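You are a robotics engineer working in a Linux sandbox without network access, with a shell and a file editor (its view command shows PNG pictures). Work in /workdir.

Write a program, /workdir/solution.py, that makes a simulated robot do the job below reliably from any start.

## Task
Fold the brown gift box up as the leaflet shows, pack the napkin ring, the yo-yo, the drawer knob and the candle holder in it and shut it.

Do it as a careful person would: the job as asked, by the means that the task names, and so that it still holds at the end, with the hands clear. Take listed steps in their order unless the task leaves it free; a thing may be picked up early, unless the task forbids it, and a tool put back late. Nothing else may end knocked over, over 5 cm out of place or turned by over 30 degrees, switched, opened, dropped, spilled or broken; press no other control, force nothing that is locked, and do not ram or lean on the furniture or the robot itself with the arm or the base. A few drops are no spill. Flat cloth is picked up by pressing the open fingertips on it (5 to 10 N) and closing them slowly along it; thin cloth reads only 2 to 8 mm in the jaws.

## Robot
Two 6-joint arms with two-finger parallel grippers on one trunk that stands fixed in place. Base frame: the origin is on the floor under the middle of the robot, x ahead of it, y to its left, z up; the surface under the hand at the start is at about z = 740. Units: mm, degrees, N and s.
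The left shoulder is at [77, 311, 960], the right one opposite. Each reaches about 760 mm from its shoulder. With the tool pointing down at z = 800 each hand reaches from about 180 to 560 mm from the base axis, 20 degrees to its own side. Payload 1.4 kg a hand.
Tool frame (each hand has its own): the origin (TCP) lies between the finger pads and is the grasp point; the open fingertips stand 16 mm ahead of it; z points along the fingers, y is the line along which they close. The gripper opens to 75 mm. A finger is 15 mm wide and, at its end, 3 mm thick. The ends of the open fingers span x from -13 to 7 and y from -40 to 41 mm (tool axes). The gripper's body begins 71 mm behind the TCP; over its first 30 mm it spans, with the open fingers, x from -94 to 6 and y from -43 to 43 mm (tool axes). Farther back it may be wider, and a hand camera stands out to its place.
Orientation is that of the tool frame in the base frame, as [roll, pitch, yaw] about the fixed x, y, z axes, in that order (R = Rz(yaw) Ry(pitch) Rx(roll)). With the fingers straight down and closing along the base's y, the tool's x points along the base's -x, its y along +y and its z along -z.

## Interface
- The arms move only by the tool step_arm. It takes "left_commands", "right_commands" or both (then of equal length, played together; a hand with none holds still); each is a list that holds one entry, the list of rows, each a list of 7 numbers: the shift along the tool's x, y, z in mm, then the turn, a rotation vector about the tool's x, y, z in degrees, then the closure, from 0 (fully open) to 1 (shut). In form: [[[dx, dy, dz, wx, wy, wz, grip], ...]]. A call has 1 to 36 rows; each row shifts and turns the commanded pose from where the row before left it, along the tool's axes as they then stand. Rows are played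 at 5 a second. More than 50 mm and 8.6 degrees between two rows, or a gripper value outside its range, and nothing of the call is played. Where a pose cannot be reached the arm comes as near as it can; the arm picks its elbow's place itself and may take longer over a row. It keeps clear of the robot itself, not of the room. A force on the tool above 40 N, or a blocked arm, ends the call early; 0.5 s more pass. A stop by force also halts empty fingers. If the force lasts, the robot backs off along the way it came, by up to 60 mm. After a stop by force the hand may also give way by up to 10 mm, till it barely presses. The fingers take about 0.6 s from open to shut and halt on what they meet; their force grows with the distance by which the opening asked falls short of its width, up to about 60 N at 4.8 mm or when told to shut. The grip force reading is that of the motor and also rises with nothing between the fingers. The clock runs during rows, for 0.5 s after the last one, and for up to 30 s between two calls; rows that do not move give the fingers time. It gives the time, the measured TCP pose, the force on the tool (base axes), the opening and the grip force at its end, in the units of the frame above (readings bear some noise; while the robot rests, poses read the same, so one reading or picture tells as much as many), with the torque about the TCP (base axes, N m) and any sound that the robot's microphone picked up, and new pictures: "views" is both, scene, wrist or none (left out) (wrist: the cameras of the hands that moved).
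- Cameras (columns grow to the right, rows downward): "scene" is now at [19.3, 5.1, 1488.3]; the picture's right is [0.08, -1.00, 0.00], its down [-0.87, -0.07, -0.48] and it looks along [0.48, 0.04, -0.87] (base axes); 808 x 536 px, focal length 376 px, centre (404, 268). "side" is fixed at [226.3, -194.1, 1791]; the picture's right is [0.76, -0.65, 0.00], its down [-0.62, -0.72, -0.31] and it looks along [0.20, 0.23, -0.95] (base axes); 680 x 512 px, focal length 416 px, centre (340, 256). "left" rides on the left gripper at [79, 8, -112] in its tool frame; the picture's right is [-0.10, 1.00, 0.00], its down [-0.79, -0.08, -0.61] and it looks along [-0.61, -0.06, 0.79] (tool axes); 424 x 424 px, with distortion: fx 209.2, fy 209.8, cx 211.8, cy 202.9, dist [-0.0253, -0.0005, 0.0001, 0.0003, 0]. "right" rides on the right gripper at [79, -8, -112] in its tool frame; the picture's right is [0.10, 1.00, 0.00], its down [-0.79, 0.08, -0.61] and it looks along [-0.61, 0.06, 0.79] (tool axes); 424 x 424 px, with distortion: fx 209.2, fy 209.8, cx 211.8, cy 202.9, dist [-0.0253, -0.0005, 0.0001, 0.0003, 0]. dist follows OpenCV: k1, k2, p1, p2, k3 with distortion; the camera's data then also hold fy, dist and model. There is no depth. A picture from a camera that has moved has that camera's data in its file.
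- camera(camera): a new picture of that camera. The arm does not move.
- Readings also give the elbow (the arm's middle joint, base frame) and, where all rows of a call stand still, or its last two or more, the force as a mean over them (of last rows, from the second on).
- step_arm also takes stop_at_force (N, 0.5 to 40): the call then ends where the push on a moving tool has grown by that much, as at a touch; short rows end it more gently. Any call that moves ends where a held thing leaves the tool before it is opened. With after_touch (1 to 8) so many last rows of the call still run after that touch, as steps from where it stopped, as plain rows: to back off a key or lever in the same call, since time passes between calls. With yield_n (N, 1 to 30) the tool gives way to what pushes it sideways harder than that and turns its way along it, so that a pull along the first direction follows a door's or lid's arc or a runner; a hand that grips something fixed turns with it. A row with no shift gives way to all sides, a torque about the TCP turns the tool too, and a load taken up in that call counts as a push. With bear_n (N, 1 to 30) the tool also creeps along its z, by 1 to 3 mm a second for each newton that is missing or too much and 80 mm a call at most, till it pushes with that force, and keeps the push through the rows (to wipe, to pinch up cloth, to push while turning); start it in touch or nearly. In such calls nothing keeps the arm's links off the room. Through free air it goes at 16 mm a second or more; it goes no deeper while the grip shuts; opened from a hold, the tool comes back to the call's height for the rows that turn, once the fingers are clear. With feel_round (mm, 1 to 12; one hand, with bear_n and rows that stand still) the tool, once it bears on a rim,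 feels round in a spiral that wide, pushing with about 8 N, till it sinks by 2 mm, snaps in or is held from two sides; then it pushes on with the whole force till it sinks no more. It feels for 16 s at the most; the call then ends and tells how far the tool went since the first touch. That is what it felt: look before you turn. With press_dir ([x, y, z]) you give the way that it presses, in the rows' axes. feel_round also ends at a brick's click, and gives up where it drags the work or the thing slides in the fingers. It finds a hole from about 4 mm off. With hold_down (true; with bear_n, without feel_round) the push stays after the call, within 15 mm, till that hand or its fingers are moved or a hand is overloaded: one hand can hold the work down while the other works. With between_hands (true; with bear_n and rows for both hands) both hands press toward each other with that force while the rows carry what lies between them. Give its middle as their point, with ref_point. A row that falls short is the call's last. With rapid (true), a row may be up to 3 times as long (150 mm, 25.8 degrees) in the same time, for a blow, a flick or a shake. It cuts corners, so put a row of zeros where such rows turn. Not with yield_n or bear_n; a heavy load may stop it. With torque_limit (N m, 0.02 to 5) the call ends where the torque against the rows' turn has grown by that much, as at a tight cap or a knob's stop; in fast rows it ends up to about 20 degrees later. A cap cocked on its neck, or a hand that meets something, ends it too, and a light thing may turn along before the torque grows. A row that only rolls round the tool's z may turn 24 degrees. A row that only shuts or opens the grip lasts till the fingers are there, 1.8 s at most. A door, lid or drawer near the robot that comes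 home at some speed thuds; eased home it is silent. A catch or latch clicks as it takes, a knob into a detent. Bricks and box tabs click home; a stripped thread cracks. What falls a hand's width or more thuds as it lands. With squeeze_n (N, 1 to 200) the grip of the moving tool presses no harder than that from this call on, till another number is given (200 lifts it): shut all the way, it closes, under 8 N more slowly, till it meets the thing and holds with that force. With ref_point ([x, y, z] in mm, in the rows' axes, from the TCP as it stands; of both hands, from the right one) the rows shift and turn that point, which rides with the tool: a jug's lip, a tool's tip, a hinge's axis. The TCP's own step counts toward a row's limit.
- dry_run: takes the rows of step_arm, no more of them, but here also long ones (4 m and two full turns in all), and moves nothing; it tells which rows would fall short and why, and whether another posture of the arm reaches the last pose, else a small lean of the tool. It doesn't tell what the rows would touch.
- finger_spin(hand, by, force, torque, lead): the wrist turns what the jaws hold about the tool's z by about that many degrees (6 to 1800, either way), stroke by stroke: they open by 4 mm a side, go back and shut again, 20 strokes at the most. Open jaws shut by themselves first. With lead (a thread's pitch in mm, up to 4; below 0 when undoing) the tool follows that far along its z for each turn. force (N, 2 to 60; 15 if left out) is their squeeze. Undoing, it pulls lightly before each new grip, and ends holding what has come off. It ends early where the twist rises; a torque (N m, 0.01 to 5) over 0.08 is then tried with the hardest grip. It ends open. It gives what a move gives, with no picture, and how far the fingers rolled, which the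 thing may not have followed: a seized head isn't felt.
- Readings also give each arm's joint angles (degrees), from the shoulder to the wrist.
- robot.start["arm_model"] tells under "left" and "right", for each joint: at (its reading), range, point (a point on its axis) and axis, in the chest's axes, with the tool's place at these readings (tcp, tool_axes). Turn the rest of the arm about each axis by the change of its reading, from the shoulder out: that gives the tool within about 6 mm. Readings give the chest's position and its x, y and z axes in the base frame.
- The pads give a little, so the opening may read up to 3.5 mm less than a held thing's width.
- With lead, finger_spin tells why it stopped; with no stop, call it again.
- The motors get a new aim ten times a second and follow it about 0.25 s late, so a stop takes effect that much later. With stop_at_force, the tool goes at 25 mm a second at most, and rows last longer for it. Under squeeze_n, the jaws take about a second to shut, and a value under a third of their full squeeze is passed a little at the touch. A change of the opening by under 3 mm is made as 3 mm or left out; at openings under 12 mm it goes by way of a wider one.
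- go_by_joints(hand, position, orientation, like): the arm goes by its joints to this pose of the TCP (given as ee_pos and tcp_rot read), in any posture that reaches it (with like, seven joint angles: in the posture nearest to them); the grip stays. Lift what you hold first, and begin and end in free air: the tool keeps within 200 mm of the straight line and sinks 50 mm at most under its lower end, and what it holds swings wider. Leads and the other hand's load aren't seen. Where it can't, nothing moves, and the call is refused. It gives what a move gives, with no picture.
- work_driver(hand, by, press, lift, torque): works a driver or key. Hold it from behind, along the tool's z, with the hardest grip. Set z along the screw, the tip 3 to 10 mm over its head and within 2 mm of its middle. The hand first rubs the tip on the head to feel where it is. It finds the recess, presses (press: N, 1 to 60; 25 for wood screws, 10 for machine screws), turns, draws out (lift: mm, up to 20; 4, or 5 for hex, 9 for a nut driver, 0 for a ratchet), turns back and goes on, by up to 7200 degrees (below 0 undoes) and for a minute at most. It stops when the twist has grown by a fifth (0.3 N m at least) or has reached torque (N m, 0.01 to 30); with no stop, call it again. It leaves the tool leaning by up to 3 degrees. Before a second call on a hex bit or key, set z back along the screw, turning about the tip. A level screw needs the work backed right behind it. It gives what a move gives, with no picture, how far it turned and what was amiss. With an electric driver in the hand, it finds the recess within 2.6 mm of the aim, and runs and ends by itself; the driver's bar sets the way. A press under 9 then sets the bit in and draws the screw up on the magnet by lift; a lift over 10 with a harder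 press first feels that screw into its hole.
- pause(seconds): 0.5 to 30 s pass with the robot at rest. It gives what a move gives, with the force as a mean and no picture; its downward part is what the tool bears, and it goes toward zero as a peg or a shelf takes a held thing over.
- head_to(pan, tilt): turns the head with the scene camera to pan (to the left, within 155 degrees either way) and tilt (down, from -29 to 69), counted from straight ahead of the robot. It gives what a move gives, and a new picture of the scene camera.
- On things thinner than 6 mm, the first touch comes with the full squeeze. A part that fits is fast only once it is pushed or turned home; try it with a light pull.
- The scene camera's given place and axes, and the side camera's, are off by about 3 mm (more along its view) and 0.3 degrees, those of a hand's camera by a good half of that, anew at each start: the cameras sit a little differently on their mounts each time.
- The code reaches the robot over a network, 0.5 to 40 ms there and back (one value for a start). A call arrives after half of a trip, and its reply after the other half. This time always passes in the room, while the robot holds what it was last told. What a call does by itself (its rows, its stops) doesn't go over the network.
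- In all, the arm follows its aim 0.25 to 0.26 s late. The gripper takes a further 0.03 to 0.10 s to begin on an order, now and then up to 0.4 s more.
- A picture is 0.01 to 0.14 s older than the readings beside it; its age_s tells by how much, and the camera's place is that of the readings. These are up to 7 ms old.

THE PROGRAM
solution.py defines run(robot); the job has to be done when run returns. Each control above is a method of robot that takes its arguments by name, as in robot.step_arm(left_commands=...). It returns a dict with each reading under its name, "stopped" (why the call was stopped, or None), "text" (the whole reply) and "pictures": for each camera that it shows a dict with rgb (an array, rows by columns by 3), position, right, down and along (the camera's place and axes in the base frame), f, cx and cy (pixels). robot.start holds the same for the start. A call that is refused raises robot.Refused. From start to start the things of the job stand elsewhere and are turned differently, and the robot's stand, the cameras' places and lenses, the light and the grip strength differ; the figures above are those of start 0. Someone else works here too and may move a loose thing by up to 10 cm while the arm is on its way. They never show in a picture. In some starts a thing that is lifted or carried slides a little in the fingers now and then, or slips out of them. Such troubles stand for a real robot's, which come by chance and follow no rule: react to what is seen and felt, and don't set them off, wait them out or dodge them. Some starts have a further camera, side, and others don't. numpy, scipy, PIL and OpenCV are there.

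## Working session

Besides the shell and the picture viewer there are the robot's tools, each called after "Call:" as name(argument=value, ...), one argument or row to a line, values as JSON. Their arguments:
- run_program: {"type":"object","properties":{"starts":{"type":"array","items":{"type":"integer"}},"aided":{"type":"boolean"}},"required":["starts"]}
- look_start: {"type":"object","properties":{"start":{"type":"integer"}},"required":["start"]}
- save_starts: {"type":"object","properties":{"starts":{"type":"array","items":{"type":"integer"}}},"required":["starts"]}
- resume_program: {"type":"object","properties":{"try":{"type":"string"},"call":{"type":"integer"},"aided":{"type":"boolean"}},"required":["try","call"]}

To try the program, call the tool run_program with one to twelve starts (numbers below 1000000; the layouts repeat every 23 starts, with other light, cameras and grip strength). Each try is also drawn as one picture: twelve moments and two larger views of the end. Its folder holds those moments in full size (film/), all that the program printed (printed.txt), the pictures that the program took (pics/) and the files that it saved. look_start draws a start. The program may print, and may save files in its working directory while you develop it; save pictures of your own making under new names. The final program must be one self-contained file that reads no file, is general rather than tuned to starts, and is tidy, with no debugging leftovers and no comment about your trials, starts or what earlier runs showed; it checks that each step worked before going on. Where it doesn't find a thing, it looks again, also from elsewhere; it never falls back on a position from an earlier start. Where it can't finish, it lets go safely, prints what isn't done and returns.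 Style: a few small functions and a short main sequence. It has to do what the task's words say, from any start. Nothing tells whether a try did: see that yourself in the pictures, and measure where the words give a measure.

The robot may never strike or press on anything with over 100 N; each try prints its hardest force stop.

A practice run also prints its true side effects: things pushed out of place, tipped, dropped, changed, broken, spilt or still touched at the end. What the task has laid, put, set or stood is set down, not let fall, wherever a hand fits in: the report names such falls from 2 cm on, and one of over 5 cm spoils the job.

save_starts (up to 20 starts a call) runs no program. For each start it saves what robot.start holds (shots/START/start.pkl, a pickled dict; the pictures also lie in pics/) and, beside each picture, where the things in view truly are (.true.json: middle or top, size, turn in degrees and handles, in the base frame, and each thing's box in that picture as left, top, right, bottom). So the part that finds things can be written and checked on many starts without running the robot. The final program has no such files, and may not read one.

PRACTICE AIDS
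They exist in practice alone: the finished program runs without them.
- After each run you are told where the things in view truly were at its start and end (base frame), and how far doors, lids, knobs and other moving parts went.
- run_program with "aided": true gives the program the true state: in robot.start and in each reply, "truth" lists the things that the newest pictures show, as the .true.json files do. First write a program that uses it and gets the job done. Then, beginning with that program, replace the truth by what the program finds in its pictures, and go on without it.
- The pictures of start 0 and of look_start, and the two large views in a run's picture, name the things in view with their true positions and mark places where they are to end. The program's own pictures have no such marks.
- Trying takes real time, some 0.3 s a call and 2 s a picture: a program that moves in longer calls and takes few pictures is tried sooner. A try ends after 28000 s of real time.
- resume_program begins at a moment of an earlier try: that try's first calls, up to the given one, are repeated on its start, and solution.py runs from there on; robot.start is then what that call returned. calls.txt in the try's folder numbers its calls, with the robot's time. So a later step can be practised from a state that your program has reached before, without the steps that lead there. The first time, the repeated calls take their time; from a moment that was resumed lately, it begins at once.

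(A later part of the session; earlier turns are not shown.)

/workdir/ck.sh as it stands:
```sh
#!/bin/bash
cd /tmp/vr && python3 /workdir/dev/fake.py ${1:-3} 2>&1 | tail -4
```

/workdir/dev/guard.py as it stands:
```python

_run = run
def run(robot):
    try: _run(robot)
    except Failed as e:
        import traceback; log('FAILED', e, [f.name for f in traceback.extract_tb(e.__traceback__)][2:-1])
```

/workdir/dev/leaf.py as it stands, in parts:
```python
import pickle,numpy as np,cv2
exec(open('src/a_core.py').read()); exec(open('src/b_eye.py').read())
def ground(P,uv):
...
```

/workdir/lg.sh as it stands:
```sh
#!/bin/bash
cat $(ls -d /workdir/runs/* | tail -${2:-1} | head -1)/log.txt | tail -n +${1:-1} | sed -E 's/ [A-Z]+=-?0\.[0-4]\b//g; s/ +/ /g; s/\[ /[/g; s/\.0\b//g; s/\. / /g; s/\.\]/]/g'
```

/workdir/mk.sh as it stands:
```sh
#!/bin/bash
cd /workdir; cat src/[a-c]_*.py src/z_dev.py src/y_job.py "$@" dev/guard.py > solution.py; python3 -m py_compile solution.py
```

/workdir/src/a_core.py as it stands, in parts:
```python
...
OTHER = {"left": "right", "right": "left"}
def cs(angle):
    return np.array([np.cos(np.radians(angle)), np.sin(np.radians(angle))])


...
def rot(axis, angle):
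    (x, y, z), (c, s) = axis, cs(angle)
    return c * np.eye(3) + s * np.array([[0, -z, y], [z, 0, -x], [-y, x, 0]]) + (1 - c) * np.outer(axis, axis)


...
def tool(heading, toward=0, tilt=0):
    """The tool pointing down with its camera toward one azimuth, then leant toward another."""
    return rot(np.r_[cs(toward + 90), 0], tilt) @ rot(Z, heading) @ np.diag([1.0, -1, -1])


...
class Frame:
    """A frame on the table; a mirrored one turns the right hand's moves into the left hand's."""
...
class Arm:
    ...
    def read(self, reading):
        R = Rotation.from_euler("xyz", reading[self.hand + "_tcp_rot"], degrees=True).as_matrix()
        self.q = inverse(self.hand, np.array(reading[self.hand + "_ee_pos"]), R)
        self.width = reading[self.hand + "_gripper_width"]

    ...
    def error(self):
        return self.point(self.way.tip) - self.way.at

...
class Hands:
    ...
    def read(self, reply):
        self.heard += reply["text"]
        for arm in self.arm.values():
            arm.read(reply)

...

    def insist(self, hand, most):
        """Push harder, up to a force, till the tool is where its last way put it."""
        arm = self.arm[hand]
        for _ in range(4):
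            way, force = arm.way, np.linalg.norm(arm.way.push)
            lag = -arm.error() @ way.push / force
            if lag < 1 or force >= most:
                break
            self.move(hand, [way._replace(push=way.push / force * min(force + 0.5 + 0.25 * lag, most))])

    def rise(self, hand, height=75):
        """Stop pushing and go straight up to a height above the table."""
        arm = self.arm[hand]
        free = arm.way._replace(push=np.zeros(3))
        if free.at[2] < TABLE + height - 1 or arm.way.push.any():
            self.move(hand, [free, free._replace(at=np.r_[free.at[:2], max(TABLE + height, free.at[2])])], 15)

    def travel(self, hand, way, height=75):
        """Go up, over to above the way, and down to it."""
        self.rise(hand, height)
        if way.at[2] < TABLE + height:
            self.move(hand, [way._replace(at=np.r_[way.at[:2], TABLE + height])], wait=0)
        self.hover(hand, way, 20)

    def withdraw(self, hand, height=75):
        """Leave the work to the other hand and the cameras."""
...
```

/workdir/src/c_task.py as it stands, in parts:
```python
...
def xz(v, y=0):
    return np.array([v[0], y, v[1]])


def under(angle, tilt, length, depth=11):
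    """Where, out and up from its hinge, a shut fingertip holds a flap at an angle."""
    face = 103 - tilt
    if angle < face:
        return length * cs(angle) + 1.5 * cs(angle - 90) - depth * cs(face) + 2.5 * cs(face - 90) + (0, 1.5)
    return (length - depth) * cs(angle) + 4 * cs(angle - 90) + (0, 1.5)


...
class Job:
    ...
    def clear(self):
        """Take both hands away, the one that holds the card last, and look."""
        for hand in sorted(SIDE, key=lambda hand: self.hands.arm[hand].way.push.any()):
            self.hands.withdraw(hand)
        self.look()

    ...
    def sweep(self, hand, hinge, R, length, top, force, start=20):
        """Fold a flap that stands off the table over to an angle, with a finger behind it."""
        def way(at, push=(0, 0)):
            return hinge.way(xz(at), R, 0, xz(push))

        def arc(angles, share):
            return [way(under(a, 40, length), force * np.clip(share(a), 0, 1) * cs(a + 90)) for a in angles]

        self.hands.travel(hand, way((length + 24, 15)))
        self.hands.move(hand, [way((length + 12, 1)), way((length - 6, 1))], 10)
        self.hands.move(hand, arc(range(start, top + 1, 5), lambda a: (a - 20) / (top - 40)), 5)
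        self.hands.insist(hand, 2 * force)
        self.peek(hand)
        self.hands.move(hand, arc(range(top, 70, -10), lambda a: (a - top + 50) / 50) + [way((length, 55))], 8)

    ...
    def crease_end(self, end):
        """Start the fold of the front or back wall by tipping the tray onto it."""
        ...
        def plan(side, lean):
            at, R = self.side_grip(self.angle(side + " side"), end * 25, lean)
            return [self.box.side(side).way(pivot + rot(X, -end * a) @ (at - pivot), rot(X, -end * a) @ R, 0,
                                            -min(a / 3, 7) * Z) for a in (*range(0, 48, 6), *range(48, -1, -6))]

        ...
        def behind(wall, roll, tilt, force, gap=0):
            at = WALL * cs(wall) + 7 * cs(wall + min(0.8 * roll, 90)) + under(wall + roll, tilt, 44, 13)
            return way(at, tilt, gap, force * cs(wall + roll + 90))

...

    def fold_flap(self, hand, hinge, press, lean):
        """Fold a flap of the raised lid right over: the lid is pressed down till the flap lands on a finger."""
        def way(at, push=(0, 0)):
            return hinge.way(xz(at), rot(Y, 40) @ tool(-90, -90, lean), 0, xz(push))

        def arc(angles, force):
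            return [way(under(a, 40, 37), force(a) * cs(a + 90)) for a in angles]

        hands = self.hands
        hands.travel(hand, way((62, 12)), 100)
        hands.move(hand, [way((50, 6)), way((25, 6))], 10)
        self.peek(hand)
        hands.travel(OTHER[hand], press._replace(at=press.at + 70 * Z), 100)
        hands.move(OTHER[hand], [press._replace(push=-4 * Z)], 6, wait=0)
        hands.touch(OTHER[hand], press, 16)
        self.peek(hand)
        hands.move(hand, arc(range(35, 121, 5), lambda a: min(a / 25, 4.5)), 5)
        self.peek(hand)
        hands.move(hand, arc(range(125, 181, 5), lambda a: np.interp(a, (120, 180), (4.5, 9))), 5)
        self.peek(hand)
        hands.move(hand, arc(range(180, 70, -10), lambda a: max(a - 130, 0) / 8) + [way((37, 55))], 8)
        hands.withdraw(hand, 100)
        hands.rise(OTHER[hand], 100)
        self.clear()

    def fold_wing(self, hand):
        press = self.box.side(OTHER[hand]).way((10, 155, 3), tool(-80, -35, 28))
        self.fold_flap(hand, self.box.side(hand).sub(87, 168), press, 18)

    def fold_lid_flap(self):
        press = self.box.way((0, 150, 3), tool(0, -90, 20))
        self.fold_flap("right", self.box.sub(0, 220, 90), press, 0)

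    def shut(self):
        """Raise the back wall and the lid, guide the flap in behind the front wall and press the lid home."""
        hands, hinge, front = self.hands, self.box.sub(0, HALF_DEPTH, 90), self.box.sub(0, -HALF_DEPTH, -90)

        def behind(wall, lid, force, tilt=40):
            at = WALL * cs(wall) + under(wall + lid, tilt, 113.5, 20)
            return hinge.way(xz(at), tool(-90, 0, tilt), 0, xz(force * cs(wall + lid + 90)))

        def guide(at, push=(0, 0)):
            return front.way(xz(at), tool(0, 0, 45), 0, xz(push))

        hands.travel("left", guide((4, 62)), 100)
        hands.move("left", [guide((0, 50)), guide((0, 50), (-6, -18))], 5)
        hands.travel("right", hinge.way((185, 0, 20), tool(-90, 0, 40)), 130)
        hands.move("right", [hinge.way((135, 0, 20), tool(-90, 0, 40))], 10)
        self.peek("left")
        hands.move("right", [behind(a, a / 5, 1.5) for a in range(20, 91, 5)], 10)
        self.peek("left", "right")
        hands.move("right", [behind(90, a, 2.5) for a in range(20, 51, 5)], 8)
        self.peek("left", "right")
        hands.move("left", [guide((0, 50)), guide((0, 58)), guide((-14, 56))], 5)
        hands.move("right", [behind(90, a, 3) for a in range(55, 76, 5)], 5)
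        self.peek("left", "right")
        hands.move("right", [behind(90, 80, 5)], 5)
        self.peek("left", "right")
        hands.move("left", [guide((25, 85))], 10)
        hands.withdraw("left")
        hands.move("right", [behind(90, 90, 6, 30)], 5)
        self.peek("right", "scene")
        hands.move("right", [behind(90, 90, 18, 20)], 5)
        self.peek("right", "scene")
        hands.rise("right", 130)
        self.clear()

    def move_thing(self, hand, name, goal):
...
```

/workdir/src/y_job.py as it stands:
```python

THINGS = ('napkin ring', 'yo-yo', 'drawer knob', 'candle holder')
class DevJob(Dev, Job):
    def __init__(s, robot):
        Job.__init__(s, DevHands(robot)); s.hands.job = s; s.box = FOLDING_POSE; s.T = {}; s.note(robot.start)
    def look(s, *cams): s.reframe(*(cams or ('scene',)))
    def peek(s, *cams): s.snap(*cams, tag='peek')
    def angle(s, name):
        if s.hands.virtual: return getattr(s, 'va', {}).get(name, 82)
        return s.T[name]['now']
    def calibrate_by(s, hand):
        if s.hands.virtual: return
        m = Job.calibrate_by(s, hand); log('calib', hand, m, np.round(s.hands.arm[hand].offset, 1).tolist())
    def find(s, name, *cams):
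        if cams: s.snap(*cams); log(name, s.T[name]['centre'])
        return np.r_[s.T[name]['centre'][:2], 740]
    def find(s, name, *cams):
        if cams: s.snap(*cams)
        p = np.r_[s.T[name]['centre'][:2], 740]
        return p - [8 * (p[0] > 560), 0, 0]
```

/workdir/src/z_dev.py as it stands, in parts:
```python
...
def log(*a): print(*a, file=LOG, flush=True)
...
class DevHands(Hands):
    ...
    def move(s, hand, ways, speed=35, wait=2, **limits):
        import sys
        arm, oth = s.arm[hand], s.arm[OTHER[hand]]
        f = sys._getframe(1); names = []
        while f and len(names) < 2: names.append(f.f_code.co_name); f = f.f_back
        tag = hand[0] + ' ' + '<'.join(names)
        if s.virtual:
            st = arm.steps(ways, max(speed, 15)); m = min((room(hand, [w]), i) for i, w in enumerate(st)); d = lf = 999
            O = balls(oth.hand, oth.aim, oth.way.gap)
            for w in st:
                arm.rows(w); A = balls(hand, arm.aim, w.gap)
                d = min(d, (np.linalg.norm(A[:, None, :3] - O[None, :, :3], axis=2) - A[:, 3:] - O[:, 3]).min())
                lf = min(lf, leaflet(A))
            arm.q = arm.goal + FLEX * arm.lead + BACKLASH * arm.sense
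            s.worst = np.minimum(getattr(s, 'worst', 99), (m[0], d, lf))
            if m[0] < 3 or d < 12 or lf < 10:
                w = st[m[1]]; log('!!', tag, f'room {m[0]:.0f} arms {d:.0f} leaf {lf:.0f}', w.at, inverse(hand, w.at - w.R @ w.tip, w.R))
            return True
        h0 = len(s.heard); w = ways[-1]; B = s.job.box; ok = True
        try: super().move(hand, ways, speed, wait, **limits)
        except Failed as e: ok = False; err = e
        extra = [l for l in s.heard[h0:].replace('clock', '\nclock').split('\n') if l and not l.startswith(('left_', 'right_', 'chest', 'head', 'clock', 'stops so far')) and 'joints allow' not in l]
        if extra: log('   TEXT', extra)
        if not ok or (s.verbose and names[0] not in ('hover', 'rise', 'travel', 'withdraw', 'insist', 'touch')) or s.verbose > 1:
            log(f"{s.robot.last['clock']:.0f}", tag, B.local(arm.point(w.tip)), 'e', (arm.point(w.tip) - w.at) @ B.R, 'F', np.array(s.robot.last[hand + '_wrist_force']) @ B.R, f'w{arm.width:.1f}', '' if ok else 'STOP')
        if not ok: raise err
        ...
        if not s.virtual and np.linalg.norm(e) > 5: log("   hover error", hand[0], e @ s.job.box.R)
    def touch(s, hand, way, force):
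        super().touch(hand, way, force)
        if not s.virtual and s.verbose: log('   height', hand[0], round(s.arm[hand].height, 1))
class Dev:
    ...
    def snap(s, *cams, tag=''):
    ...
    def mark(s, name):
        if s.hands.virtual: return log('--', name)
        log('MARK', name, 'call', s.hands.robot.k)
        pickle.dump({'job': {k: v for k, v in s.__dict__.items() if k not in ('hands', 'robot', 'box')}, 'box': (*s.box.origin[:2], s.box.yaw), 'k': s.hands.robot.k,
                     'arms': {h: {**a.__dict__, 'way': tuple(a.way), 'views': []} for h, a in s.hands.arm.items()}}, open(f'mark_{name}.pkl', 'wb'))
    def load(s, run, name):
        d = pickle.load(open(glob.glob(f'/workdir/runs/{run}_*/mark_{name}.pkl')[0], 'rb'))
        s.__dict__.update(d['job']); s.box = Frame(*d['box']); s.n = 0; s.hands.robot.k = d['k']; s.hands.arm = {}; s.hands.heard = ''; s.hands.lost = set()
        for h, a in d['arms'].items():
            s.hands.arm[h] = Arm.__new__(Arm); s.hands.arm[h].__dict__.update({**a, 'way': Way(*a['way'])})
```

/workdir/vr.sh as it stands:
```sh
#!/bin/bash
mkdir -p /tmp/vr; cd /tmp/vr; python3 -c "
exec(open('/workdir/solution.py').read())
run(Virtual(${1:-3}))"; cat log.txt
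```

```bash
cd /workdir; python3 - <<'E'
s=open('src/a_core.py').read()
a=s.index('    def insist('); b=s.index('    def rise(')
s=s[:a]+'''    def crank(self, hand, path, start, end, force, most):
        """Follow path(angle, force) round a hinge, pushing as much harder as it takes to keep up."""
        arm, angle = self.arm[hand], start
        for _ in range(25):
            way = arm.way
            lag = -arm.error() @ way.push / max(np.linalg.norm(way.push), 0.1)
            waiting = lag > 2.5 and force < most
            if angle == end and not waiting:
                break
            force = np.clip(force + 0.2 * lag, 1, most)
            angles = [angle] if waiting else np.minimum(angle + np.array([5, 10, 15]), end)
            self.move(hand, [path(a, force) for a in angles], 5, wait=1)
            angle = angles[-1]
        return force

'''+s[b:]
open('src/a_core.py','w').write(s)
s=open('src/c_task.py').read()
a=s.index('    def fold_flap(self'); b=s.index('    def fold_wing(')
s=s[:a]+'''    def fold_flap(self, hand, hinge, press, lean):
        """Fold a flap of the raised lid right over: the lid is pressed down till the flap lands on a finger."""
        def way(at, push=(0, 0)):
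            return hinge.way(xz(at), rot(Y, 44) @ tool(-90, -90, lean), 0, xz(push))

        def arc(angle, force):
            return way(under(angle, 44, 37, 9), force * cs(angle + 90))

        hands = self.hands
        hands.travel(hand, way((62, 12)), 100)
        hands.move(hand, [way((50, 6)), way((29, 6))], 10)
        self.peek(hand)
        hands.travel(OTHER[hand], press._replace(at=press.at + 55 * Z), 100)
        hands.move(OTHER[hand], [press._replace(push=-4 * Z)], 6, wait=0)
        hands.touch(OTHER[hand], press, 16)
        self.peek(hand)
        force = hands.crank(hand, arc, 30, 178, 3, 12)
        hands.move(hand, [arc(180, force + 5)], 5)
        self.peek(hand)
        hands.move(hand, [arc(a, force * max(a - 130, 0) / 50) for a in range(180, 70, -10)] + [way((37, 55))], 8)
        hands.withdraw(hand, 100)
        hands.rise(OTHER[hand], 100)
        self.clear()

'''+s[b:]
s=s.replace('''        self.hands.move(hand, arc(range(start, top + 1, 5), lambda a: (a - 20) / (top - 40)), 5)
        self.hands.insist(hand, 2 * force)
''','''        force = self.hands.crank(hand, lambda a, f: way(under(a, 40, length), f * cs(a + 90)), start, top, 2, 12)
''')
s=s.replace("for a in (*range(0, 48, 6), *range(48, -1, -6))]","for a in (*range(0, 56, 7), *range(56, -1, -7))]")
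open('src/c_task.py','w').write(s)
s=open('src/z_dev.py').read()
s=s.replace("'insist', 'touch')","'crank', 'touch')")
s=s.replace("    def touch(s, hand","""    def crank(s, hand, path, start, end, force, most):
        tr = []
        def p(a, f):
            if not tr or tr[-1][1] != round(f, 1): tr.append((int(a), round(float(f), 1)))
            return path(a, f)
        f = super().crank(hand, p, start, end, force, most)
        if not s.virtual: log('   crank', ' '.join(f'{a}:{f}' for a, f in tr))
        return f
    def touch(s, hand""")
open('src/z_dev.py','w').write(s)
E
cat > dev/f2.py <<'E'
def run(robot):
    j = DevJob(robot); H = j.hands; V = H.virtual
    if V: j.box = Frame(450,8,-90); j.va = {'left side':90,'right side':90}; j.clear()
    else: j.load('054','front')
    def carry(*p):
        j.carry(Frame(*p))
        if V: j.box = Frame(*p)
    carry(315,-40,-95)
    j.crease_end(1); j.mark('backcrease')
    j.fold_wing('right'); j.mark('wing1')
    j.fold_wing('left'); j.mark('wings')
    carry(370,40,-180); j.mark('poseB')
    j.fold_lid_flap(); j.snap('left','right'); j.mark('flap')
E
./mk.sh dev/f2.py; ./vr.sh; ./ck.sh
```

```text
!! r hover<hover room 1 arms 322 leaf 229 [ 319. -132.  779.] [ 40.  12. 141.   5. 111.  41.]
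!! r pinch<by_a_side room 3 arms 324 leaf 240 [ 332. -133.  758.] [ 38.  18. 140.  -1. 110.  39.]
!! r by_a_side<crease_end room 3 arms 324 leaf 145 [ 332. -133.  758.] [ 38.  18. 140.  -1. 110.  39.]
!! r let_go<by_a_side room 3 arms 325 leaf 248 [ 332. -133.  758.] [ 38.  18. 140.  -1. 110.  39.]
!! r let_go<by_a_side room 1 arms 322 leaf 239 [ 319. -132.  779.] [ 40.  12. 141.   5. 111.  41.]
-- backcrease
-- wing1
!! l hover<hover room 49 arms 383 leaf 6 [495.  94. 822.] [10. 41. 96. 15. 51. 22.]
!! l fold_flap<fold_wing room 50 arms 377 leaf 2 [494.  82. 746.] [11. 51. 98.  2. 52. 24.]
!! l crank<crank room 55 arms 60 leaf 10 [488.   5. 750.] [21. 53. 95. -3. 57. 34.]
!! l fold_flap<fold_wing room 55 arms 68 leaf 6 [488.   4. 746.] [21. 53. 95. -3. 57. 34.]
!! l fold_flap<fold_wing room 50 arms 57 leaf 8 [493.  69. 795.] [13. 45. 97.  8. 52. 26.]
-- wings
-- poseB
-- flap
no crash
```

Call:
resume_program(
  try="054_start3",
  call=266,
  aided=true,
)

```text
start 3: the program ran to its end; ended at 517 s after 14 calls; force stops 0; side effects: none; picture: runs/056_start3/film.png
truly, at the start (base frame, mm): brown gift box middle [391.0, -45.0, 741.0], turned -92.0 degrees; napkin ring middle [543.0, 216.0, 754.0], turned -150.0 degrees; brown gift box inside top [393.0, -45.0, 743.0], turned -92.0 degrees; yo-yo middle [321.0, 174.0, 754.0], turned -76.0 degrees; drawer knob middle [587.0, -268.0, 753.0], turned -73.0 degrees; candle holder middle [376.0, -261.0, 753.0], turned 103.0 degrees; brown gift box left front ear middle [308.0, 71.0, 741.0], turned to -0.0 degrees (shut 90.0, open 0.0); brown gift box right front ear middle [301.0, -157.0, 741.0], turned to -0.0 degrees (shut 90.0, open 0.0); brown gift box inner wall middle [256.0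, -42.0, 741.0], turned to -0.0 degrees (shut 90.0, open 0.0); brown gift box left side middle [394.0, 69.0, 741.0], turned to 0.0 degrees (shut 90.0, open 0.0); brown gift box wall top middle [281.0, -42.0, 741.0], turned to -0.0 degrees (shut 90.0, open 0.0); brown gift box right side middle [388.0, -159.0, 741.0], turned to 0.0 degrees (shut 90.0, open 0.0); brown gift box front wall middle [307.0, -43.0, 741.0], turned to -0.0 degrees (shut 90.0, open 0.0); brown gift box right back ear middle [472.0, -161.0, 741.0], turned to 0.0 degrees (shut 90.0, open 0.0); brown gift box left back ear middle [478.0, 66.0, 741.0], turned to 0.0 degrees (shut 90.0, open 0.0); brown gift box back wall middle [476.0, -48.0, 741.0], turned to -0.0 degrees (shut 90.0, open 0.0)
truly, at the end (base frame, mm): brown gift box middle [317.0, -45.0, 741.0], turned -94.0 degrees; napkin ring middle [450.0, 347.0, 754.0], turned -145.0 degrees; brown gift box inside top [319.0, -45.0, 743.0], turned -94.0 degrees; yo-yo middle [337.0, 344.0, 754.0], turned -77.0 degrees; drawer knob middle [461.0, -379.0, 753.0], turned -77.0 degrees; candle holder middle [322.0, -382.0, 753.0], turned 104.0 degrees; brown gift box right side middle [311.0, -136.0, 764.0], turned to 90.3 degrees (shut 90.0, open 0.0); brown gift box right back ear middle [370.0, -114.0, 764.0], turned to 90.9 degrees (shut 90.0, open 0.0); brown gift box wall top middle [259.0, -40.0, 787.0], turned to 80.6 degrees (shut 90.0, open 0.0); brown gift box inner wall middle [262.0, -41.0, 765.0], turned to 98.4 degrees (shut 90.0, open 0.0); brown gift box front wall middle [255.0, -40.0, 764.0], turned to 89.4 degrees (shut 90.0, open 0.0); brown gift box back wall middle [401.0, -50.0, 741.0], turned to -0.0 degrees (shut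 90.0, open 0.0); brown gift box left back ear middle [382.0, 18.0, 764.0], turned to 84.7 degrees (shut 90.0, open 0.0); brown gift box right lid wing middle [475.0, -159.0, 742.0], turned to 1.2 degrees (shut 90.0, open 0.0); brown gift box left side middle [323.0, 47.0, 764.0], turned to 89.0 degrees (shut 90.0, open 0.0); brown gift box lid middle [480.0, -56.0, 741.0], turned to 0.0 degrees (shut 90.0, open 0.0)
truly, parts that move: brown gift box left front ear turns from 90 (shut) to 0 (open) degrees: -0 at the start, -0 to -0 on the way, -0 at the end; brown gift box right front ear turns from 90 (shut) to 0 (open) degrees: -0 at the start, -0 to -0 on the way, -0 at the end; brown gift box inner wall turns from 90 (shut) to 0 (open) degrees: -0 at the start, -0 to 98.4 on the way, 98.4 at the end; brown gift box left side turns from 90 (shut) to 0 (open) degrees: 0 at the start, 0 to 89 on the way, 89 at the end; brown gift box wall top turns from 90 (shut) to 0 (open) degrees: -0 at the start, -0 to 80.6 on the way, 80.6 at the end; brown gift box right side turns from 90 (shut) to 0 (open) degrees: 0 at the start, 0 to 90.3 on the way, 90.3 at the end; brown gift box front wall turns from 90 (shut) to 0 (open) degrees: -0 at the start, -0 to 89.4 on the way, 89.4 at the end; brown gift box right back ear turns from 90 (shut) to 0 (open) degrees: 0 at the start, 0 to 91 on the way, 90.9 at the end
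```

```bash
cd /workdir; ./lg.sh | grep -v "let_go\|pinch<" | sed 's/ FW=89\| IW=98\| WT=81//g'
```

```text
506 l by_a_side<carry [-44 -127 18] e [-1 0 1] F [0 4 1] w2.8 
 #0 [317, -45, 741] -94 0 LBE=85 LS=89 RBE=91 RS=90
 TEXT ["right hand out of reach, approached as far as the arm can: row 1 (row 1: the arm would meet the robot's body; short by 7 mm and 0 degrees)"]
517 r hover<hover [93 -3 66] e [2 -3 5] F [1 -1 1] w36 STOP
FAILED the right arm was stopped ['crease_end', 'by_a_side', 'pinch', 'travel', 'hover', 'hover', 'move', 'move']
```

```bash
cd /workdir; python3 - <<'E'
s=open('dev/f2.py').read()
s=s.replace("""    carry(315,-40,-95)
    j.crease_end(1); j.mark('backcrease')""","""    j.crease_end(1); carry(315,-45,-98); j.mark('backcrease')""")
open('dev/f2.py','w').write(s)
E
./mk.sh dev/f2.py; ./vr.sh
```

```text
!! r by_a_side<crease_end room -8 arms 90 leaf 66 [482. 100. 768.] [ 45.  83.  14.  67. 106.  43.]
-- backcrease
-- wing1
!! l hover<hover room 48 arms 373 leaf -2 [502.  79. 822.] [11. 44. 90. 19. 50. 21.]
!! l fold_flap<fold_wing room 49 arms 370 leaf -5 [500.  67. 746.] [13. 54. 92.  6. 51. 22.]
!! l crank<crank room 53 arms 57 leaf 9 [490.  -6. 757.] [22. 54. 90.  2. 55. 32.]
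!! l crank<crank room 54 arms 62 leaf 5 [490.  -9. 750.] [22. 55. 90.  1. 56. 32.]
!! l fold_flap<fold_wing room 54 arms 68 leaf 1 [490. -10. 746.] [22. 56. 89.  1. 56. 33.]
!! l fold_flap<fold_wing room 50 arms 58 leaf 2 [499.  54. 795.] [15. 47. 91. 12. 52. 24.]
-- wings
-- poseB
-- flap
```

Call:
resume_program(
  try="054_start3",
  call=266,
  aided=true,
)

```text
start 3: the program ran to its end; ended at 718 s after 132 calls; force stops 0; side effects: none; picture: runs/057_start3/film.png
truly, at the start (base frame, mm): brown gift box middle [391.0, -45.0, 741.0], turned -92.0 degrees; napkin ring middle [543.0, 216.0, 754.0], turned -150.0 degrees; brown gift box inside top [393.0, -45.0, 743.0], turned -92.0 degrees; yo-yo middle [321.0, 174.0, 754.0], turned -76.0 degrees; drawer knob middle [587.0, -268.0, 753.0], turned -73.0 degrees; candle holder middle [376.0, -261.0, 753.0], turned 103.0 degrees; brown gift box left front ear middle [308.0, 71.0, 741.0], turned to -0.0 degrees (shut 90.0, open 0.0); brown gift box right front ear middle [301.0, -157.0, 741.0], turned to -0.0 degrees (shut 90.0, open 0.0); brown gift box inner wall middle [256.0, -42.0, 741.0], turned to -0.0 degrees (shut 90.0, open 0.0); brown gift box left side middle [394.0, 69.0, 741.0], turned to 0.0 degrees (shut 90.0, open 0.0); brown gift box wall top middle [281.0, -42.0, 741.0], turned to -0.0 degrees (shut 90.0, open 0.0); brown gift box right side middle [388.0, -159.0, 741.0], turned to 0.0 degrees (shut 90.0, open 0.0); brown gift box front wall middle [307.0, -43.0, 741.0], turned to -0.0 degrees (shut 90.0, open 0.0); brown gift box right back ear middle [472.0, -161.0, 741.0], turned to 0.0 degrees (shut 90.0, open 0.0); brown gift box left back ear middle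 [478.0, 66.0, 741.0], turned to 0.0 degrees (shut 90.0, open 0.0); brown gift box back wall middle [476.0, -48.0, 741.0], turned to -0.0 degrees (shut 90.0, open 0.0)
truly, at the end (base frame, mm): brown gift box middle [371.0, 35.0, 741.0], turned -179.0 degrees; napkin ring middle [450.0, 347.0, 754.0], turned -145.0 degrees; brown gift box inside top [371.0, 34.0, 743.0], turned -179.0 degrees; yo-yo middle [337.0, 344.0, 754.0], turned -77.0 degrees; drawer knob middle [461.0, -379.0, 753.0], turned -77.0 degrees; candle holder middle [322.0, -382.0, 753.0], turned 104.0 degrees; brown gift box lid flap middle [373.0, -174.0, 793.0], turned to 96.3 degrees (shut 90.0, open 0.0); brown gift box right lid wing middle [287.0, -125.0, 780.0], turned to 95.9 degrees (shut 90.0, open 0.0); brown gift box lid middle [373.0, -125.0, 764.0], turned to -0.0 degrees (shut 90.0, open 0.0); brown gift box wall top middle [370.0, 94.0, 787.0], turned to 80.7 degrees (shut 90.0, open 0.0); brown gift box left lid wing middle [458.0, -124.0, 780.0], turned to 95.8 degrees (shut 90.0, open 0.0); brown gift box front wall middle [370.0, 97.0, 764.0], turned to 89.4 degrees (shut 90.0, open 0.0); brown gift box inner wall middle [370.0, 90.0, 765.0], turned to 98.3 degrees (shut 90.0, open 0.0); brown gift box back wall middle [372.0, -48.0, 746.0], turned to 12.7 degrees (shut 90.0, open 0.0); brown gift box right back ear middle [305.0, -23.0, 764.0], turned to 90.2 degrees (shut 90.0, open 0.0); brown gift box right side middle [279.0, 34.0, 764.0], turned to 89.9 degrees (shut 90.0, open 0.0)
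truly, parts that move: brown gift box left front ear turns from 90 (shut) to 0 (open) degrees: -0 at the start, -0 to -0 on the way, -0 at the end; brown gift box right front ear turns from 90 (shut) to 0 (open) degrees: -0 at the start, -0 to 89.6 on the way, 89.6 at the end; brown gift box inner wall turns from 90 (shut) to 0 (open) degrees: -0 at the start, -0 to 98.4 on the way, 98.3 at the end; brown gift box left side turns from 90 (shut) to 0 (open) degrees: 0 at the start, 0 to 91.7 on the way, 91.6 at the end; brown gift box wall top turns from 90 (shut) to 0 (open) degrees: -0 at the start, -0 to 80.7 on the way, 80.7 at the end; brown gift box right side turns from 90 (shut) to 0 (open) degrees: 0 at the start, 0 to 90.3 on the way, 89.9 at the end; brown gift box front wall turns from 90 (shut) to 0 (open) degrees: -0 at the start, -0 to 89.4 on the way, 89.4 at the end; brown gift box right back ear turns from 90 (shut) to 0 (open) degrees: 0 at the start, 0 to 91 on the way, 90.2 at the end
```

```bash
cd /workdir; ./lg.sh | grep -v "let_go\|pinch<" | sed 's/ FW=89\| IW=98\| WT=81//g'
```

```text
506 r by_a_side<crease_end [-89 23 18] e [3 -2 0] F [-4 2 1] w2.1 
 #0 [451, 10, 741] -89 0 LBE=86 LS=91 RBE=90 RS=90
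532 l by_a_side<carry [-38 -114 21] e [-1 9 3] F [0 3 4] w2.8 
 #1 [329, -49, 741] -97 0 BW=13 LBE=86 LS=92 RBE=90 RS=90
MARK backcrease call 289
547 r fold_flap<fold_wing [118 166 5] e [2 -2 -1] F [1 0 2] w0 
 #2 peek [327, -45, 741] -95 0 BW=13 LBE=86 RBE=90 RS=90
 hover error l [2 -4 -11]
556 l fold_flap<fold_wing [-12 147 4] e [-2 -8 1] F [-2 -2 8] w0 
 height l -1.9
 #3 peek [328, -44, 755] -96 13 BW=12 LBE=86 LS=92 RBE=90 RLW=17 RS=90
 crank 35:3 45:4.9 45:6.6 45:7.1 50:6.9 65:6.6 80:6.3 95:5.7 110:4.5 125:4.1 140:3.9 155:4 170:3.9
576 r fold_flap<fold_wing [55 168 7] e [-4 -0 1] F [2 0 10] w0 
 #4 peek [328, -44, 755] -96 13 BW=12 LBE=86 LS=91 RBE=90 RLW=172 RS=90
580 r fold_flap<fold_wing [124 167 55] e [-0 -1 -0] F [-1 -0 -2] w0 
 #5 [326, -44, 741] -96 0 BW=13 LBE=86 LS=91 RBE=90 RLW=96 RS=90
MARK wing1 call 321
600 l fold_flap<fold_wing [-116 167 5] e [-0 -1 -1] F [-0 -3 2] w0 
 #6 peek [322, -49, 741] -98 0 BW=13 LBE=86 LS=91 RBE=90 RLW=96 RS=90
607 r fold_flap<fold_wing [15 143 3] e [5 -12 -0] F [1 -1 8] w0 
 height r 3.7
 #7 peek [322, -50, 755] -97 13 BW=13 LBE=86 LLW=16 LS=91 RBE=90 RLW=96 RS=90
 crank 35:3 45:5.7 45:6.9 50:6.2 65:6 80:5.5 95:4.7 110:4 125:3.4 140:3 155:2.9 170:2.6
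626 l fold_flap<fold_wing [-58 167 6] e [1 -1 1] F [-3 -2 10] w0 
 #8 peek [322, -50, 755] -97 13 BW=13 LBE=86 LLW=172 LS=91 RBE=90 RLW=96 RS=90
631 l fold_flap<fold_wing [-124 166 49] e [-0 -2 -6] F [0 1 -1] w0 
 #9 [320, -49, 741] -97 0 BW=13 LBE=86 LS=91 RBE=90 RLW=96 RS=90
MARK wings call 352
 hover error l [2 -3 -4]
658 l by_a_side<carry [-105 132 13] e [0 2 -4] F [-2 -4 2] w2.1 
 #10 [371, 36, 741] 180 0 BW=13 LLW=96 LS=92 RBE=90 RLW=96 RS=90
MARK poseB call 364
674 r fold_flap<fold_lid_flap [5 249 4] e [5 0 -2] F [-3 1 -1] w0 
 #11 peek [371, 36, 741] 180 0 BW=13 LBE=86 LLW=96 LS=92 RBE=90 RLW=96 RS=90
682 l fold_flap<fold_lid_flap [6 150 7] e [6 -0 4] F [-0 -1 8] w0 
 height l -2.5
 #12 peek [371, 34, 755] -180 13 BW=13 LBE=86 LLW=96 LS=92 LF=28 RBE=90 RLW=96 RS=90
 crank 35:3 45:5 45:5.9 50:6.2 60:6.8 65:7.3 80:5.4 95:4 110:3 125:2.9 140:2.6 155:2.7 170:2.9
702 r fold_flap<fold_lid_flap [2 189 6] e [2 -3 0] F [-3 2 9] w0 
 #13 peek [371, 34, 755] -180 13 BW=13 LBE=86 LLW=96 LS=92 LF=172 RBE=90 RLW=96 RS=90
706 r fold_flap<fold_lid_flap [1 257 55] e [1 0 0] F [-0 -0 -2] w0 
 #14 [371, 35, 741] -179 0 BW=13 LLW=96 LF=96 RBE=90 RFE=90 RLW=96
 #15 [371, 35, 741] -179 0 BW=13 LLW=96 LF=96 RBE=90 RFE=90 RLW=96 RS=90
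MARK flap call 398
```

```bash
cd /workdir; sed -i 's/self.box.sub(0, HALF_DEPTH, 90), self.box.sub(0, -HALF_DEPTH, -90)/self.box.sub(-20, HALF_DEPTH, 90), self.box.sub(30, -HALF_DEPTH, -90)/' src/c_task.py
cat > dev/f2.py <<'E'
def run(robot):
    j = DevJob(robot); H = j.hands; V = H.virtual
    if V: j.box = Frame(371,35,-180); j.va = {'left side':90,'right side':90}; j.clear()
    else: j.load('057','flap')
    j.shut(); j.snap('left','right')
E
./mk.sh dev/f2.py; ./vr.sh
```

```text
!! r shut<run room 46 arms -0 leaf 122 [391.  63. 815.] [33. 43. 91. 20. 57. 41.]
```

Call:
resume_program(
  try="057_start3",
  call=398,
  aided=true,
)

```text
start 3: the program ran to its end; ended at 769 s after 35 calls; force stops 0; side effects: none; picture: runs/058_start3/film.png
truly, at the start (base frame, mm): brown gift box middle [391.0, -45.0, 741.0], turned -92.0 degrees; napkin ring middle [543.0, 216.0, 754.0], turned -150.0 degrees; brown gift box inside top [393.0, -45.0, 743.0], turned -92.0 degrees; yo-yo middle [321.0, 174.0, 754.0], turned -76.0 degrees; drawer knob middle [587.0, -268.0, 753.0], turned -73.0 degrees; candle holder middle [376.0, -261.0, 753.0], turned 103.0 degrees; brown gift box left front ear middle [308.0, 71.0, 741.0], turned to -0.0 degrees (shut 90.0, open 0.0); brown gift box right front ear middle [301.0, -157.0, 741.0], turned to -0.0 degrees (shut 90.0, open 0.0); brown gift box inner wall middle [256.0, -42.0, 741.0], turned to -0.0 degrees (shut 90.0, open 0.0); brown gift box left side middle [394.0, 69.0, 741.0], turned to 0.0 degrees (shut 90.0, open 0.0); brown gift box wall top middle [281.0, -42.0, 741.0], turned to -0.0 degrees (shut 90.0, open 0.0); brown gift box right side middle [388.0, -159.0, 741.0], turned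 to 0.0 degrees (shut 90.0, open 0.0); brown gift box front wall middle [307.0, -43.0, 741.0], turned to -0.0 degrees (shut 90.0, open 0.0); brown gift box right back ear middle [472.0, -161.0, 741.0], turned to 0.0 degrees (shut 90.0, open 0.0); brown gift box left back ear middle [478.0, 66.0, 741.0], turned to 0.0 degrees (shut 90.0, open 0.0); brown gift box back wall middle [476.0, -48.0, 741.0], turned to -0.0 degrees (shut 90.0, open 0.0)
truly, at the end (base frame, mm): brown gift box middle [374.0, 74.0, 741.0], turned -172.0 degrees; napkin ring middle [450.0, 347.0, 754.0], turned -145.0 degrees; brown gift box inside top [374.0, 73.0, 743.0], turned -172.0 degrees; yo-yo middle [337.0, 344.0, 754.0], turned -77.0 degrees; drawer knob middle [461.0, -379.0, 753.0], turned -77.0 degrees; candle holder middle [322.0, -382.0, 753.0], turned 104.0 degrees; brown gift box wall top middle [366.0, 132.0, 787.0], turned to 80.7 degrees (shut 90.0, open 0.0); brown gift box front wall middle [365.0, 136.0, 764.0], turned to 89.4 degrees (shut 90.0, open 0.0); brown gift box inner wall middle [366.0, 128.0, 765.0], turned to 98.2 degrees (shut 90.0, open 0.0); brown gift box lid flap middle [379.0, 36.0, 878.0], turned to 96.3 degrees (shut 90.0, open 0.0); brown gift box right side middle [283.0, 62.0, 764.0], turned to 89.8 degrees (shut 90.0, open 0.0); brown gift box left side middle [464.0, 87.0, 764.0], turned to 91.3 degrees (shut 90.0, open 0.0); brown gift box right lid wing middle [297.0, 7.0, 829.0], turned to 95.6 degrees (shut 90.0, open 0.0); brown gift box left lid wing middle [466.0, 31.0, 829.0], turned to 95.6 degrees (shut 90.0, open 0.0); brown gift box lid middle [384.0, 3.0, 831.0], turned to 55.2 degrees (shut 90.0, open 0.0); brown gift box right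 back ear middle [316.0, 7.0, 764.0], turned to 88.2 degrees (shut 90.0, open 0.0)
truly, parts that move: brown gift box left front ear turns from 90 (shut) to 0 (open) degrees: -0 at the start, -0 to -0 on the way, -0 at the end; brown gift box right front ear turns from 90 (shut) to 0 (open) degrees: -0 at the start, -0 to 89.6 on the way, 89.6 at the end; brown gift box inner wall turns from 90 (shut) to 0 (open) degrees: -0 at the start, -0 to 98.4 on the way, 98.2 at the end; brown gift box left side turns from 90 (shut) to 0 (open) degrees: 0 at the start, 0 to 91.7 on the way, 91.3 at the end; brown gift box wall top turns from 90 (shut) to 0 (open) degrees: -0 at the start, -0 to 80.7 on the way, 80.7 at the end; brown gift box right side turns from 90 (shut) to 0 (open) degrees: 0 at the start, 0 to 90.3 on the way, 89.8 at the end; brown gift box front wall turns from 90 (shut) to 0 (open) degrees: -0 at the start, -0 to 90.6 on the way, 89.4 at the end; brown gift box right back ear turns from 90 (shut) to 0 (open) degrees: 0 at the start, 0 to 91 on the way, 88.2 at the end
```

```bash
cd /workdir; ./lg.sh | grep -v "let_go\|pinch<" | sed 's/ FW=89\| IW=98\| WT=81//g'
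```

```text
727 l shut<run [31 -61 49] e [1 1 -1] F [1 -10 23] w0 
734 r shut<run [-13 217 13] e [7 21 -7] F [-2 9 0] w0 
 #0 peek [371, 35, 741] -179 0 BW=12 FW=91 LLW=96 LF=96 RBE=90 RLW=96 RS=90
741 r shut<run [-18 39 134] e [2 3 -2] F [3 4 1] w0 
 #1 peek [371, 34, 741] -179 0 BW=91 FW=91 LBE=90 LLW=96 LID=17 LF=96 RLW=96 RS=90
745 r shut<run [-16 -6 106] e [4 1 -4] F [4 3 1] w0 
 #2 peek [371, 34, 741] -179 0 BW=91 FW=91 LLW=96 LS=91 LID=50 LF=96 RLW=96 RS=90
748 l shut<run [30 -49 52] e [0 -2 -4] F [2 -2 1] w0 
751 r shut<run [-17 -24 74] e [3 4 -1] F [2 6 5] w0 
 #3 peek [373, 37, 741] -178 0 BW=85 LLW=96 LS=91 LID=78 LF=111 RLW=96 RS=90
752 r shut<run [-17 -24 73] e [3 6 7] F [3 8 11] w0 
 #4 peek [373, 37, 741] -178 0 BW=85 LLW=96 LS=91 LID=78 LF=111 RLW=96 RS=90
754 l shut<run [28 -86 84] e [-2 1 -1] F [0 1 -2] w0 
760 r shut<run [-15 -29 43] e [5 3 -8] F [4 3 5] w0 
 #5 peek [372, 31, 741] -176 0 BW=90 LBE=90 LLW=96 LS=91 LID=94 LF=96 RFE=90
762 r shut<run [-15 -32 44] e [5 0 -6] F [2 2 17] w0 
 #6 peek [372, 31, 741] -176 0 BW=91 LBE=90 LLW=96 LS=91 LID=93 LF=97 RFE=90
 #7 [374, 74, 741] -172 0 LLW=96 LS=91 LID=55 LF=96 RFE=90 RLW=96 RS=90
 #8 [374, 74, 741] -172 0 LLW=96 LS=91 LID=55 LF=96 RBE=88 RFE=90 RLW=96 RS=90
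```

```bash
cd /workdir; python3 - <<'E'
s=open('src/c_task.py').read()
s=s.replace("def fold_flap(self, hand, hinge, press, lean):","def fold_flap(self, hand, hinge, press, lean, top):")
s=s.replace('''        force = hands.crank(hand, arc, 30, 178, 3, 12)
        hands.move(hand, [arc(180, force + 5)], 5)
''','''        force = hands.crank(hand, arc, 30, top, 3, 12)
''')
s=s.replace("force * max(a - 130, 0) / 50) for a in range(180, 70, -10)]","force * max(a - top + 50, 0) / 50) for a in range(top, 70, -10)]")
s=s.replace("press, 18)","press, 18, 190)").replace("press, 0)","press, 0, self.flaptop)")
a=s.index('        hands.move("right", [behind(90, a, 2.5) for a in range(20, 51, 5)], 8)'); b=s.index('        hands.move("left", [guide((25, 85))], 10)')
s=s[:a]+'''        hands.move("right", [behind(90, a, 2.5) for a in range(20, 41, 5)], 8)
        self.peek("left", "right")
        hands.move("left", [guide((0, 50)), guide((0, 58)), guide((28, 58))], 5)
        hands.move("right", [behind(90, a, 2.5) for a in range(45, 67, 7)], 5)
        self.peek("left", "right")
        hands.move("left", [guide((10, 57)), guide((-11, 57), (-3, 0))], 4)
        self.peek("left", "right")
        hands.move("right", [behind(90, 72, 4), behind(90, 80, 6)], 5)
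        self.peek("left", "right")
'''+s[b:]
s=s.replace("[behind(90, 90, 6, 30)]","[behind(90, 90, 8, 30)]")
s=s.replace('''        hands.rise("right", 130)
        self.clear()''','''        hands.rise("right", 130)
        self.peek("right")
        self.clear()''')
open('src/c_task.py','w').write(s)
E
cat > dev/f2.py <<'E'
def run(robot):
    j = DevJob(robot); H = j.hands; V = H.virtual
    if V: j.box = Frame(371,35,-180); j.va = {'left side':90,'right side':90}; j.clear()
    else: j.load('057','poseB')
    j.flaptop = 130; j.fold_lid_flap(); j.mark('flap')
    j.shut(); j.snap('left','right')
E
./mk.sh dev/f2.py; ./vr.sh
```

```text
-- flap
!! l shut<run room 42 arms -2 leaf 178 [341. 116. 798.] [ 17.  18. 133.  13.  47. -66.]
!! r shut<run room 43 arms 5 leaf 117 [391.  65. 807.] [33. 45. 92. 19. 58. 41.]
```

Call:
resume_program(
  try="057_start3",
  call=364,
  aided=true,
)

```text
start 3: the program ran to its end; ended at 766 s after 67 calls; force stops 0; side effects: none; picture: runs/059_start3/film.png
truly, at the start (base frame, mm): brown gift box middle [391.0, -45.0, 741.0], turned -92.0 degrees; napkin ring middle [543.0, 216.0, 754.0], turned -150.0 degrees; brown gift box inside top [393.0, -45.0, 743.0], turned -92.0 degrees; yo-yo middle [321.0, 174.0, 754.0], turned -76.0 degrees; drawer knob middle [587.0, -268.0, 753.0], turned -73.0 degrees; candle holder middle [376.0, -261.0, 753.0], turned 103.0 degrees; brown gift box left front ear middle [308.0, 71.0, 741.0], turned to -0.0 degrees (shut 90.0, open 0.0); brown gift box right front ear middle [301.0, -157.0, 741.0], turned to -0.0 degrees (shut 90.0, open 0.0); brown gift box inner wall middle [256.0, -42.0, 741.0], turned to -0.0 degrees (shut 90.0, open 0.0); brown gift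 box left side middle [394.0, 69.0, 741.0], turned to 0.0 degrees (shut 90.0, open 0.0); brown gift box wall top middle [281.0, -42.0, 741.0], turned to -0.0 degrees (shut 90.0, open 0.0); brown gift box right side middle [388.0, -159.0, 741.0], turned to 0.0 degrees (shut 90.0, open 0.0); brown gift box front wall middle [307.0, -43.0, 741.0], turned to -0.0 degrees (shut 90.0, open 0.0); brown gift box right back ear middle [472.0, -161.0, 741.0], turned to 0.0 degrees (shut 90.0, open 0.0); brown gift box left back ear middle [478.0, 66.0, 741.0], turned to 0.0 degrees (shut 90.0, open 0.0); brown gift box back wall middle [476.0, -48.0, 741.0], turned to -0.0 degrees (shut 90.0, open 0.0)
truly, at the end (base frame, mm): brown gift box middle [350.0, 91.0, 741.0], turned -131.0 degrees; napkin ring middle [450.0, 347.0, 754.0], turned -145.0 degrees; brown gift box inside top [351.0, 90.0, 743.0], turned -131.0 degrees; yo-yo middle [337.0, 344.0, 754.0], turned -77.0 degrees; drawer knob middle [461.0, -379.0, 753.0], turned -77.0 degrees; candle holder middle [322.0, -382.0, 753.0], turned 104.0 degrees; brown gift box wall top middle [305.0, 129.0, 787.0], turned to 81.6 degrees (shut 90.0, open 0.0); brown gift box left side middle [409.0, 160.0, 764.0], turned to 91.3 degrees (shut 90.0, open 0.0); brown gift box front wall middle [303.0, 132.0, 764.0], turned to 89.4 degrees (shut 90.0, open 0.0); brown gift box left lid wing middle [451.0, 117.0, 831.0], turned to 95.8 degrees (shut 90.0, open 0.0); brown gift box inner wall middle [308.0, 127.0, 765.0], turned to 97.4 degrees (shut 90.0, open 0.0); brown gift box lid flap middle [388.0, 58.0, 900.0], turned to 33.6 degrees (shut 90.0, open 0.0); brown gift box left back ear middle [437.0, 102.0, 763.0], turned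 to 88.0 degrees (shut 90.0, open 0.0); brown gift box lid middle [408.0, 41.0, 832.0], turned to 51.2 degrees (shut 90.0, open 0.0); brown gift box right lid wing middle [339.0, -13.0, 831.0], turned to 95.9 degrees (shut 90.0, open 0.0); brown gift box back wall middle [407.0, 42.0, 759.0], turned to 51.8 degrees (shut 90.0, open 0.0)
truly, parts that move: brown gift box left front ear turns from 90 (shut) to 0 (open) degrees: -0 at the start, -0 to -0 on the way, -0 at the end; brown gift box right front ear turns from 90 (shut) to 0 (open) degrees: -0 at the start, -0 to 90.6 on the way, 89.6 at the end; brown gift box inner wall turns from 90 (shut) to 0 (open) degrees: -0 at the start, -0 to 98.4 on the way, 97.4 at the end; brown gift box left side turns from 90 (shut) to 0 (open) degrees: 0 at the start, 0 to 91.7 on the way, 91.3 at the end; brown gift box wall top turns from 90 (shut) to 0 (open) degrees: -0 at the start, -0 to 81.6 on the way, 81.6 at the end; brown gift box right side turns from 90 (shut) to 0 (open) degrees: 0 at the start, 0 to 90.3 on the way, 89.9 at the end; brown gift box front wall turns from 90 (shut) to 0 (open) degrees: -0 at the start, -0 to 90.6 on the way, 89.4 at the end; brown gift box right back ear turns from 90 (shut) to 0 (open) degrees: 0 at the start, 0 to 91 on the way, 88.4 at the end
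```

```bash
cd /workdir; ./lg.sh 6 | grep -v "let_go\|pinch<" | sed -E 's/ (FW|IW|WT|RS|LS|[LR][BF]E)=(89|9[0-8]|8[16])//g'
```

```text
 crank 35:3 45:5 45:5.9 50:6.2 60:6.8 65:7.3 80:6.4 95:4.8 110:3.8 125:3.4
 #2 peek [371, 34, 755] -180 13 BW=12 LLW=96 LF=134 RLW=96
700 r fold_flap<fold_lid_flap [2 255 53] e [2 -2 -2] F [-0 -0 -2] w0 
 #3 [371, 36, 741] -180 0 BW=13 LLW=96 LF=71 RLW=96
MARK flap call 392
720 l shut<run [32 -61 48] e [2 1 -2] F [-1 -8 23] w0 
728 r shut<run [-15 217 12] e [5 20 -8] F [-3 9 1] w0 
 #4 peek [371, 35, 741] -179 0 LLW=96 LF=71 RLW=96
735 r shut<run [-17 38 134] e [3 1 -3] F [4 3 -0] w0 
 #5 peek [371, 35, 741] -179 0 BW=91 LLW=96 LID=18 LF=71 RLW=96
738 r shut<run [-16 6 117] e [4 1 -4] F [3 4 2] w0 
 #6 peek [372, 34, 741] -179 0 BW=91 LLW=96 LID=40 LF=71 RLW=96
742 l shut<run [30 -90 55] e [-0 -0 -3] F [-2 1 -1] w0 
745 r shut<run [-17 -24 86] e [3 -2 -2] F [4 3 3] w0 
 #7 peek [373, 42, 741] -178 0 BW=91 LLW=96 LID=64 LF=71 RLW=96
748 l shut<run [42 -54 49] e [12 -4 -8] F [3 -3 -0] w0 
 #8 peek [385, 40, 741] -153 0 BW=90 LLW=96 LID=65 LF=85 RLW=96
750 r shut<run [-29 -29 66] e [-9 1 -0] F [1 4 6] w0 
 #9 peek [405, 41, 741] -138 0 BW=90 LLW=96 LID=78 LF=38 RLW=96
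752 l shut<run [30 -85 83] e [0 1 -2] F [1 1 -3] w0 
758 r shut<run [-25 -33 54] e [-5 -1 3] F [2 3 10] w0 
 #10 peek [402, 42, 741] -137 0 BW=91 LLW=96 LID=86 LF=26 RLW=96
760 r shut<run [-25 -35 53] e [-5 -3 2] F [-0 3 18] w0 
 #11 peek [402, 42, 741] -137 0 BW=91 LLW=96 LID=87 LF=10 RLW=96
 #12 peek [350, 91, 741] -131 0 BW=60 LBE=88 LLW=96 LID=58 LF=34 RBE=88 RLW=96 WT=82
 #13 [350, 91, 741] -131 0 BW=52 LBE=88 LLW=96 LID=51 LF=34 RLW=96 WT=82
 #14 [350, 91, 741] -131 0 BW=52 LBE=88 LLW=96 LID=51 LF=34 RLW=96 WT=82
```

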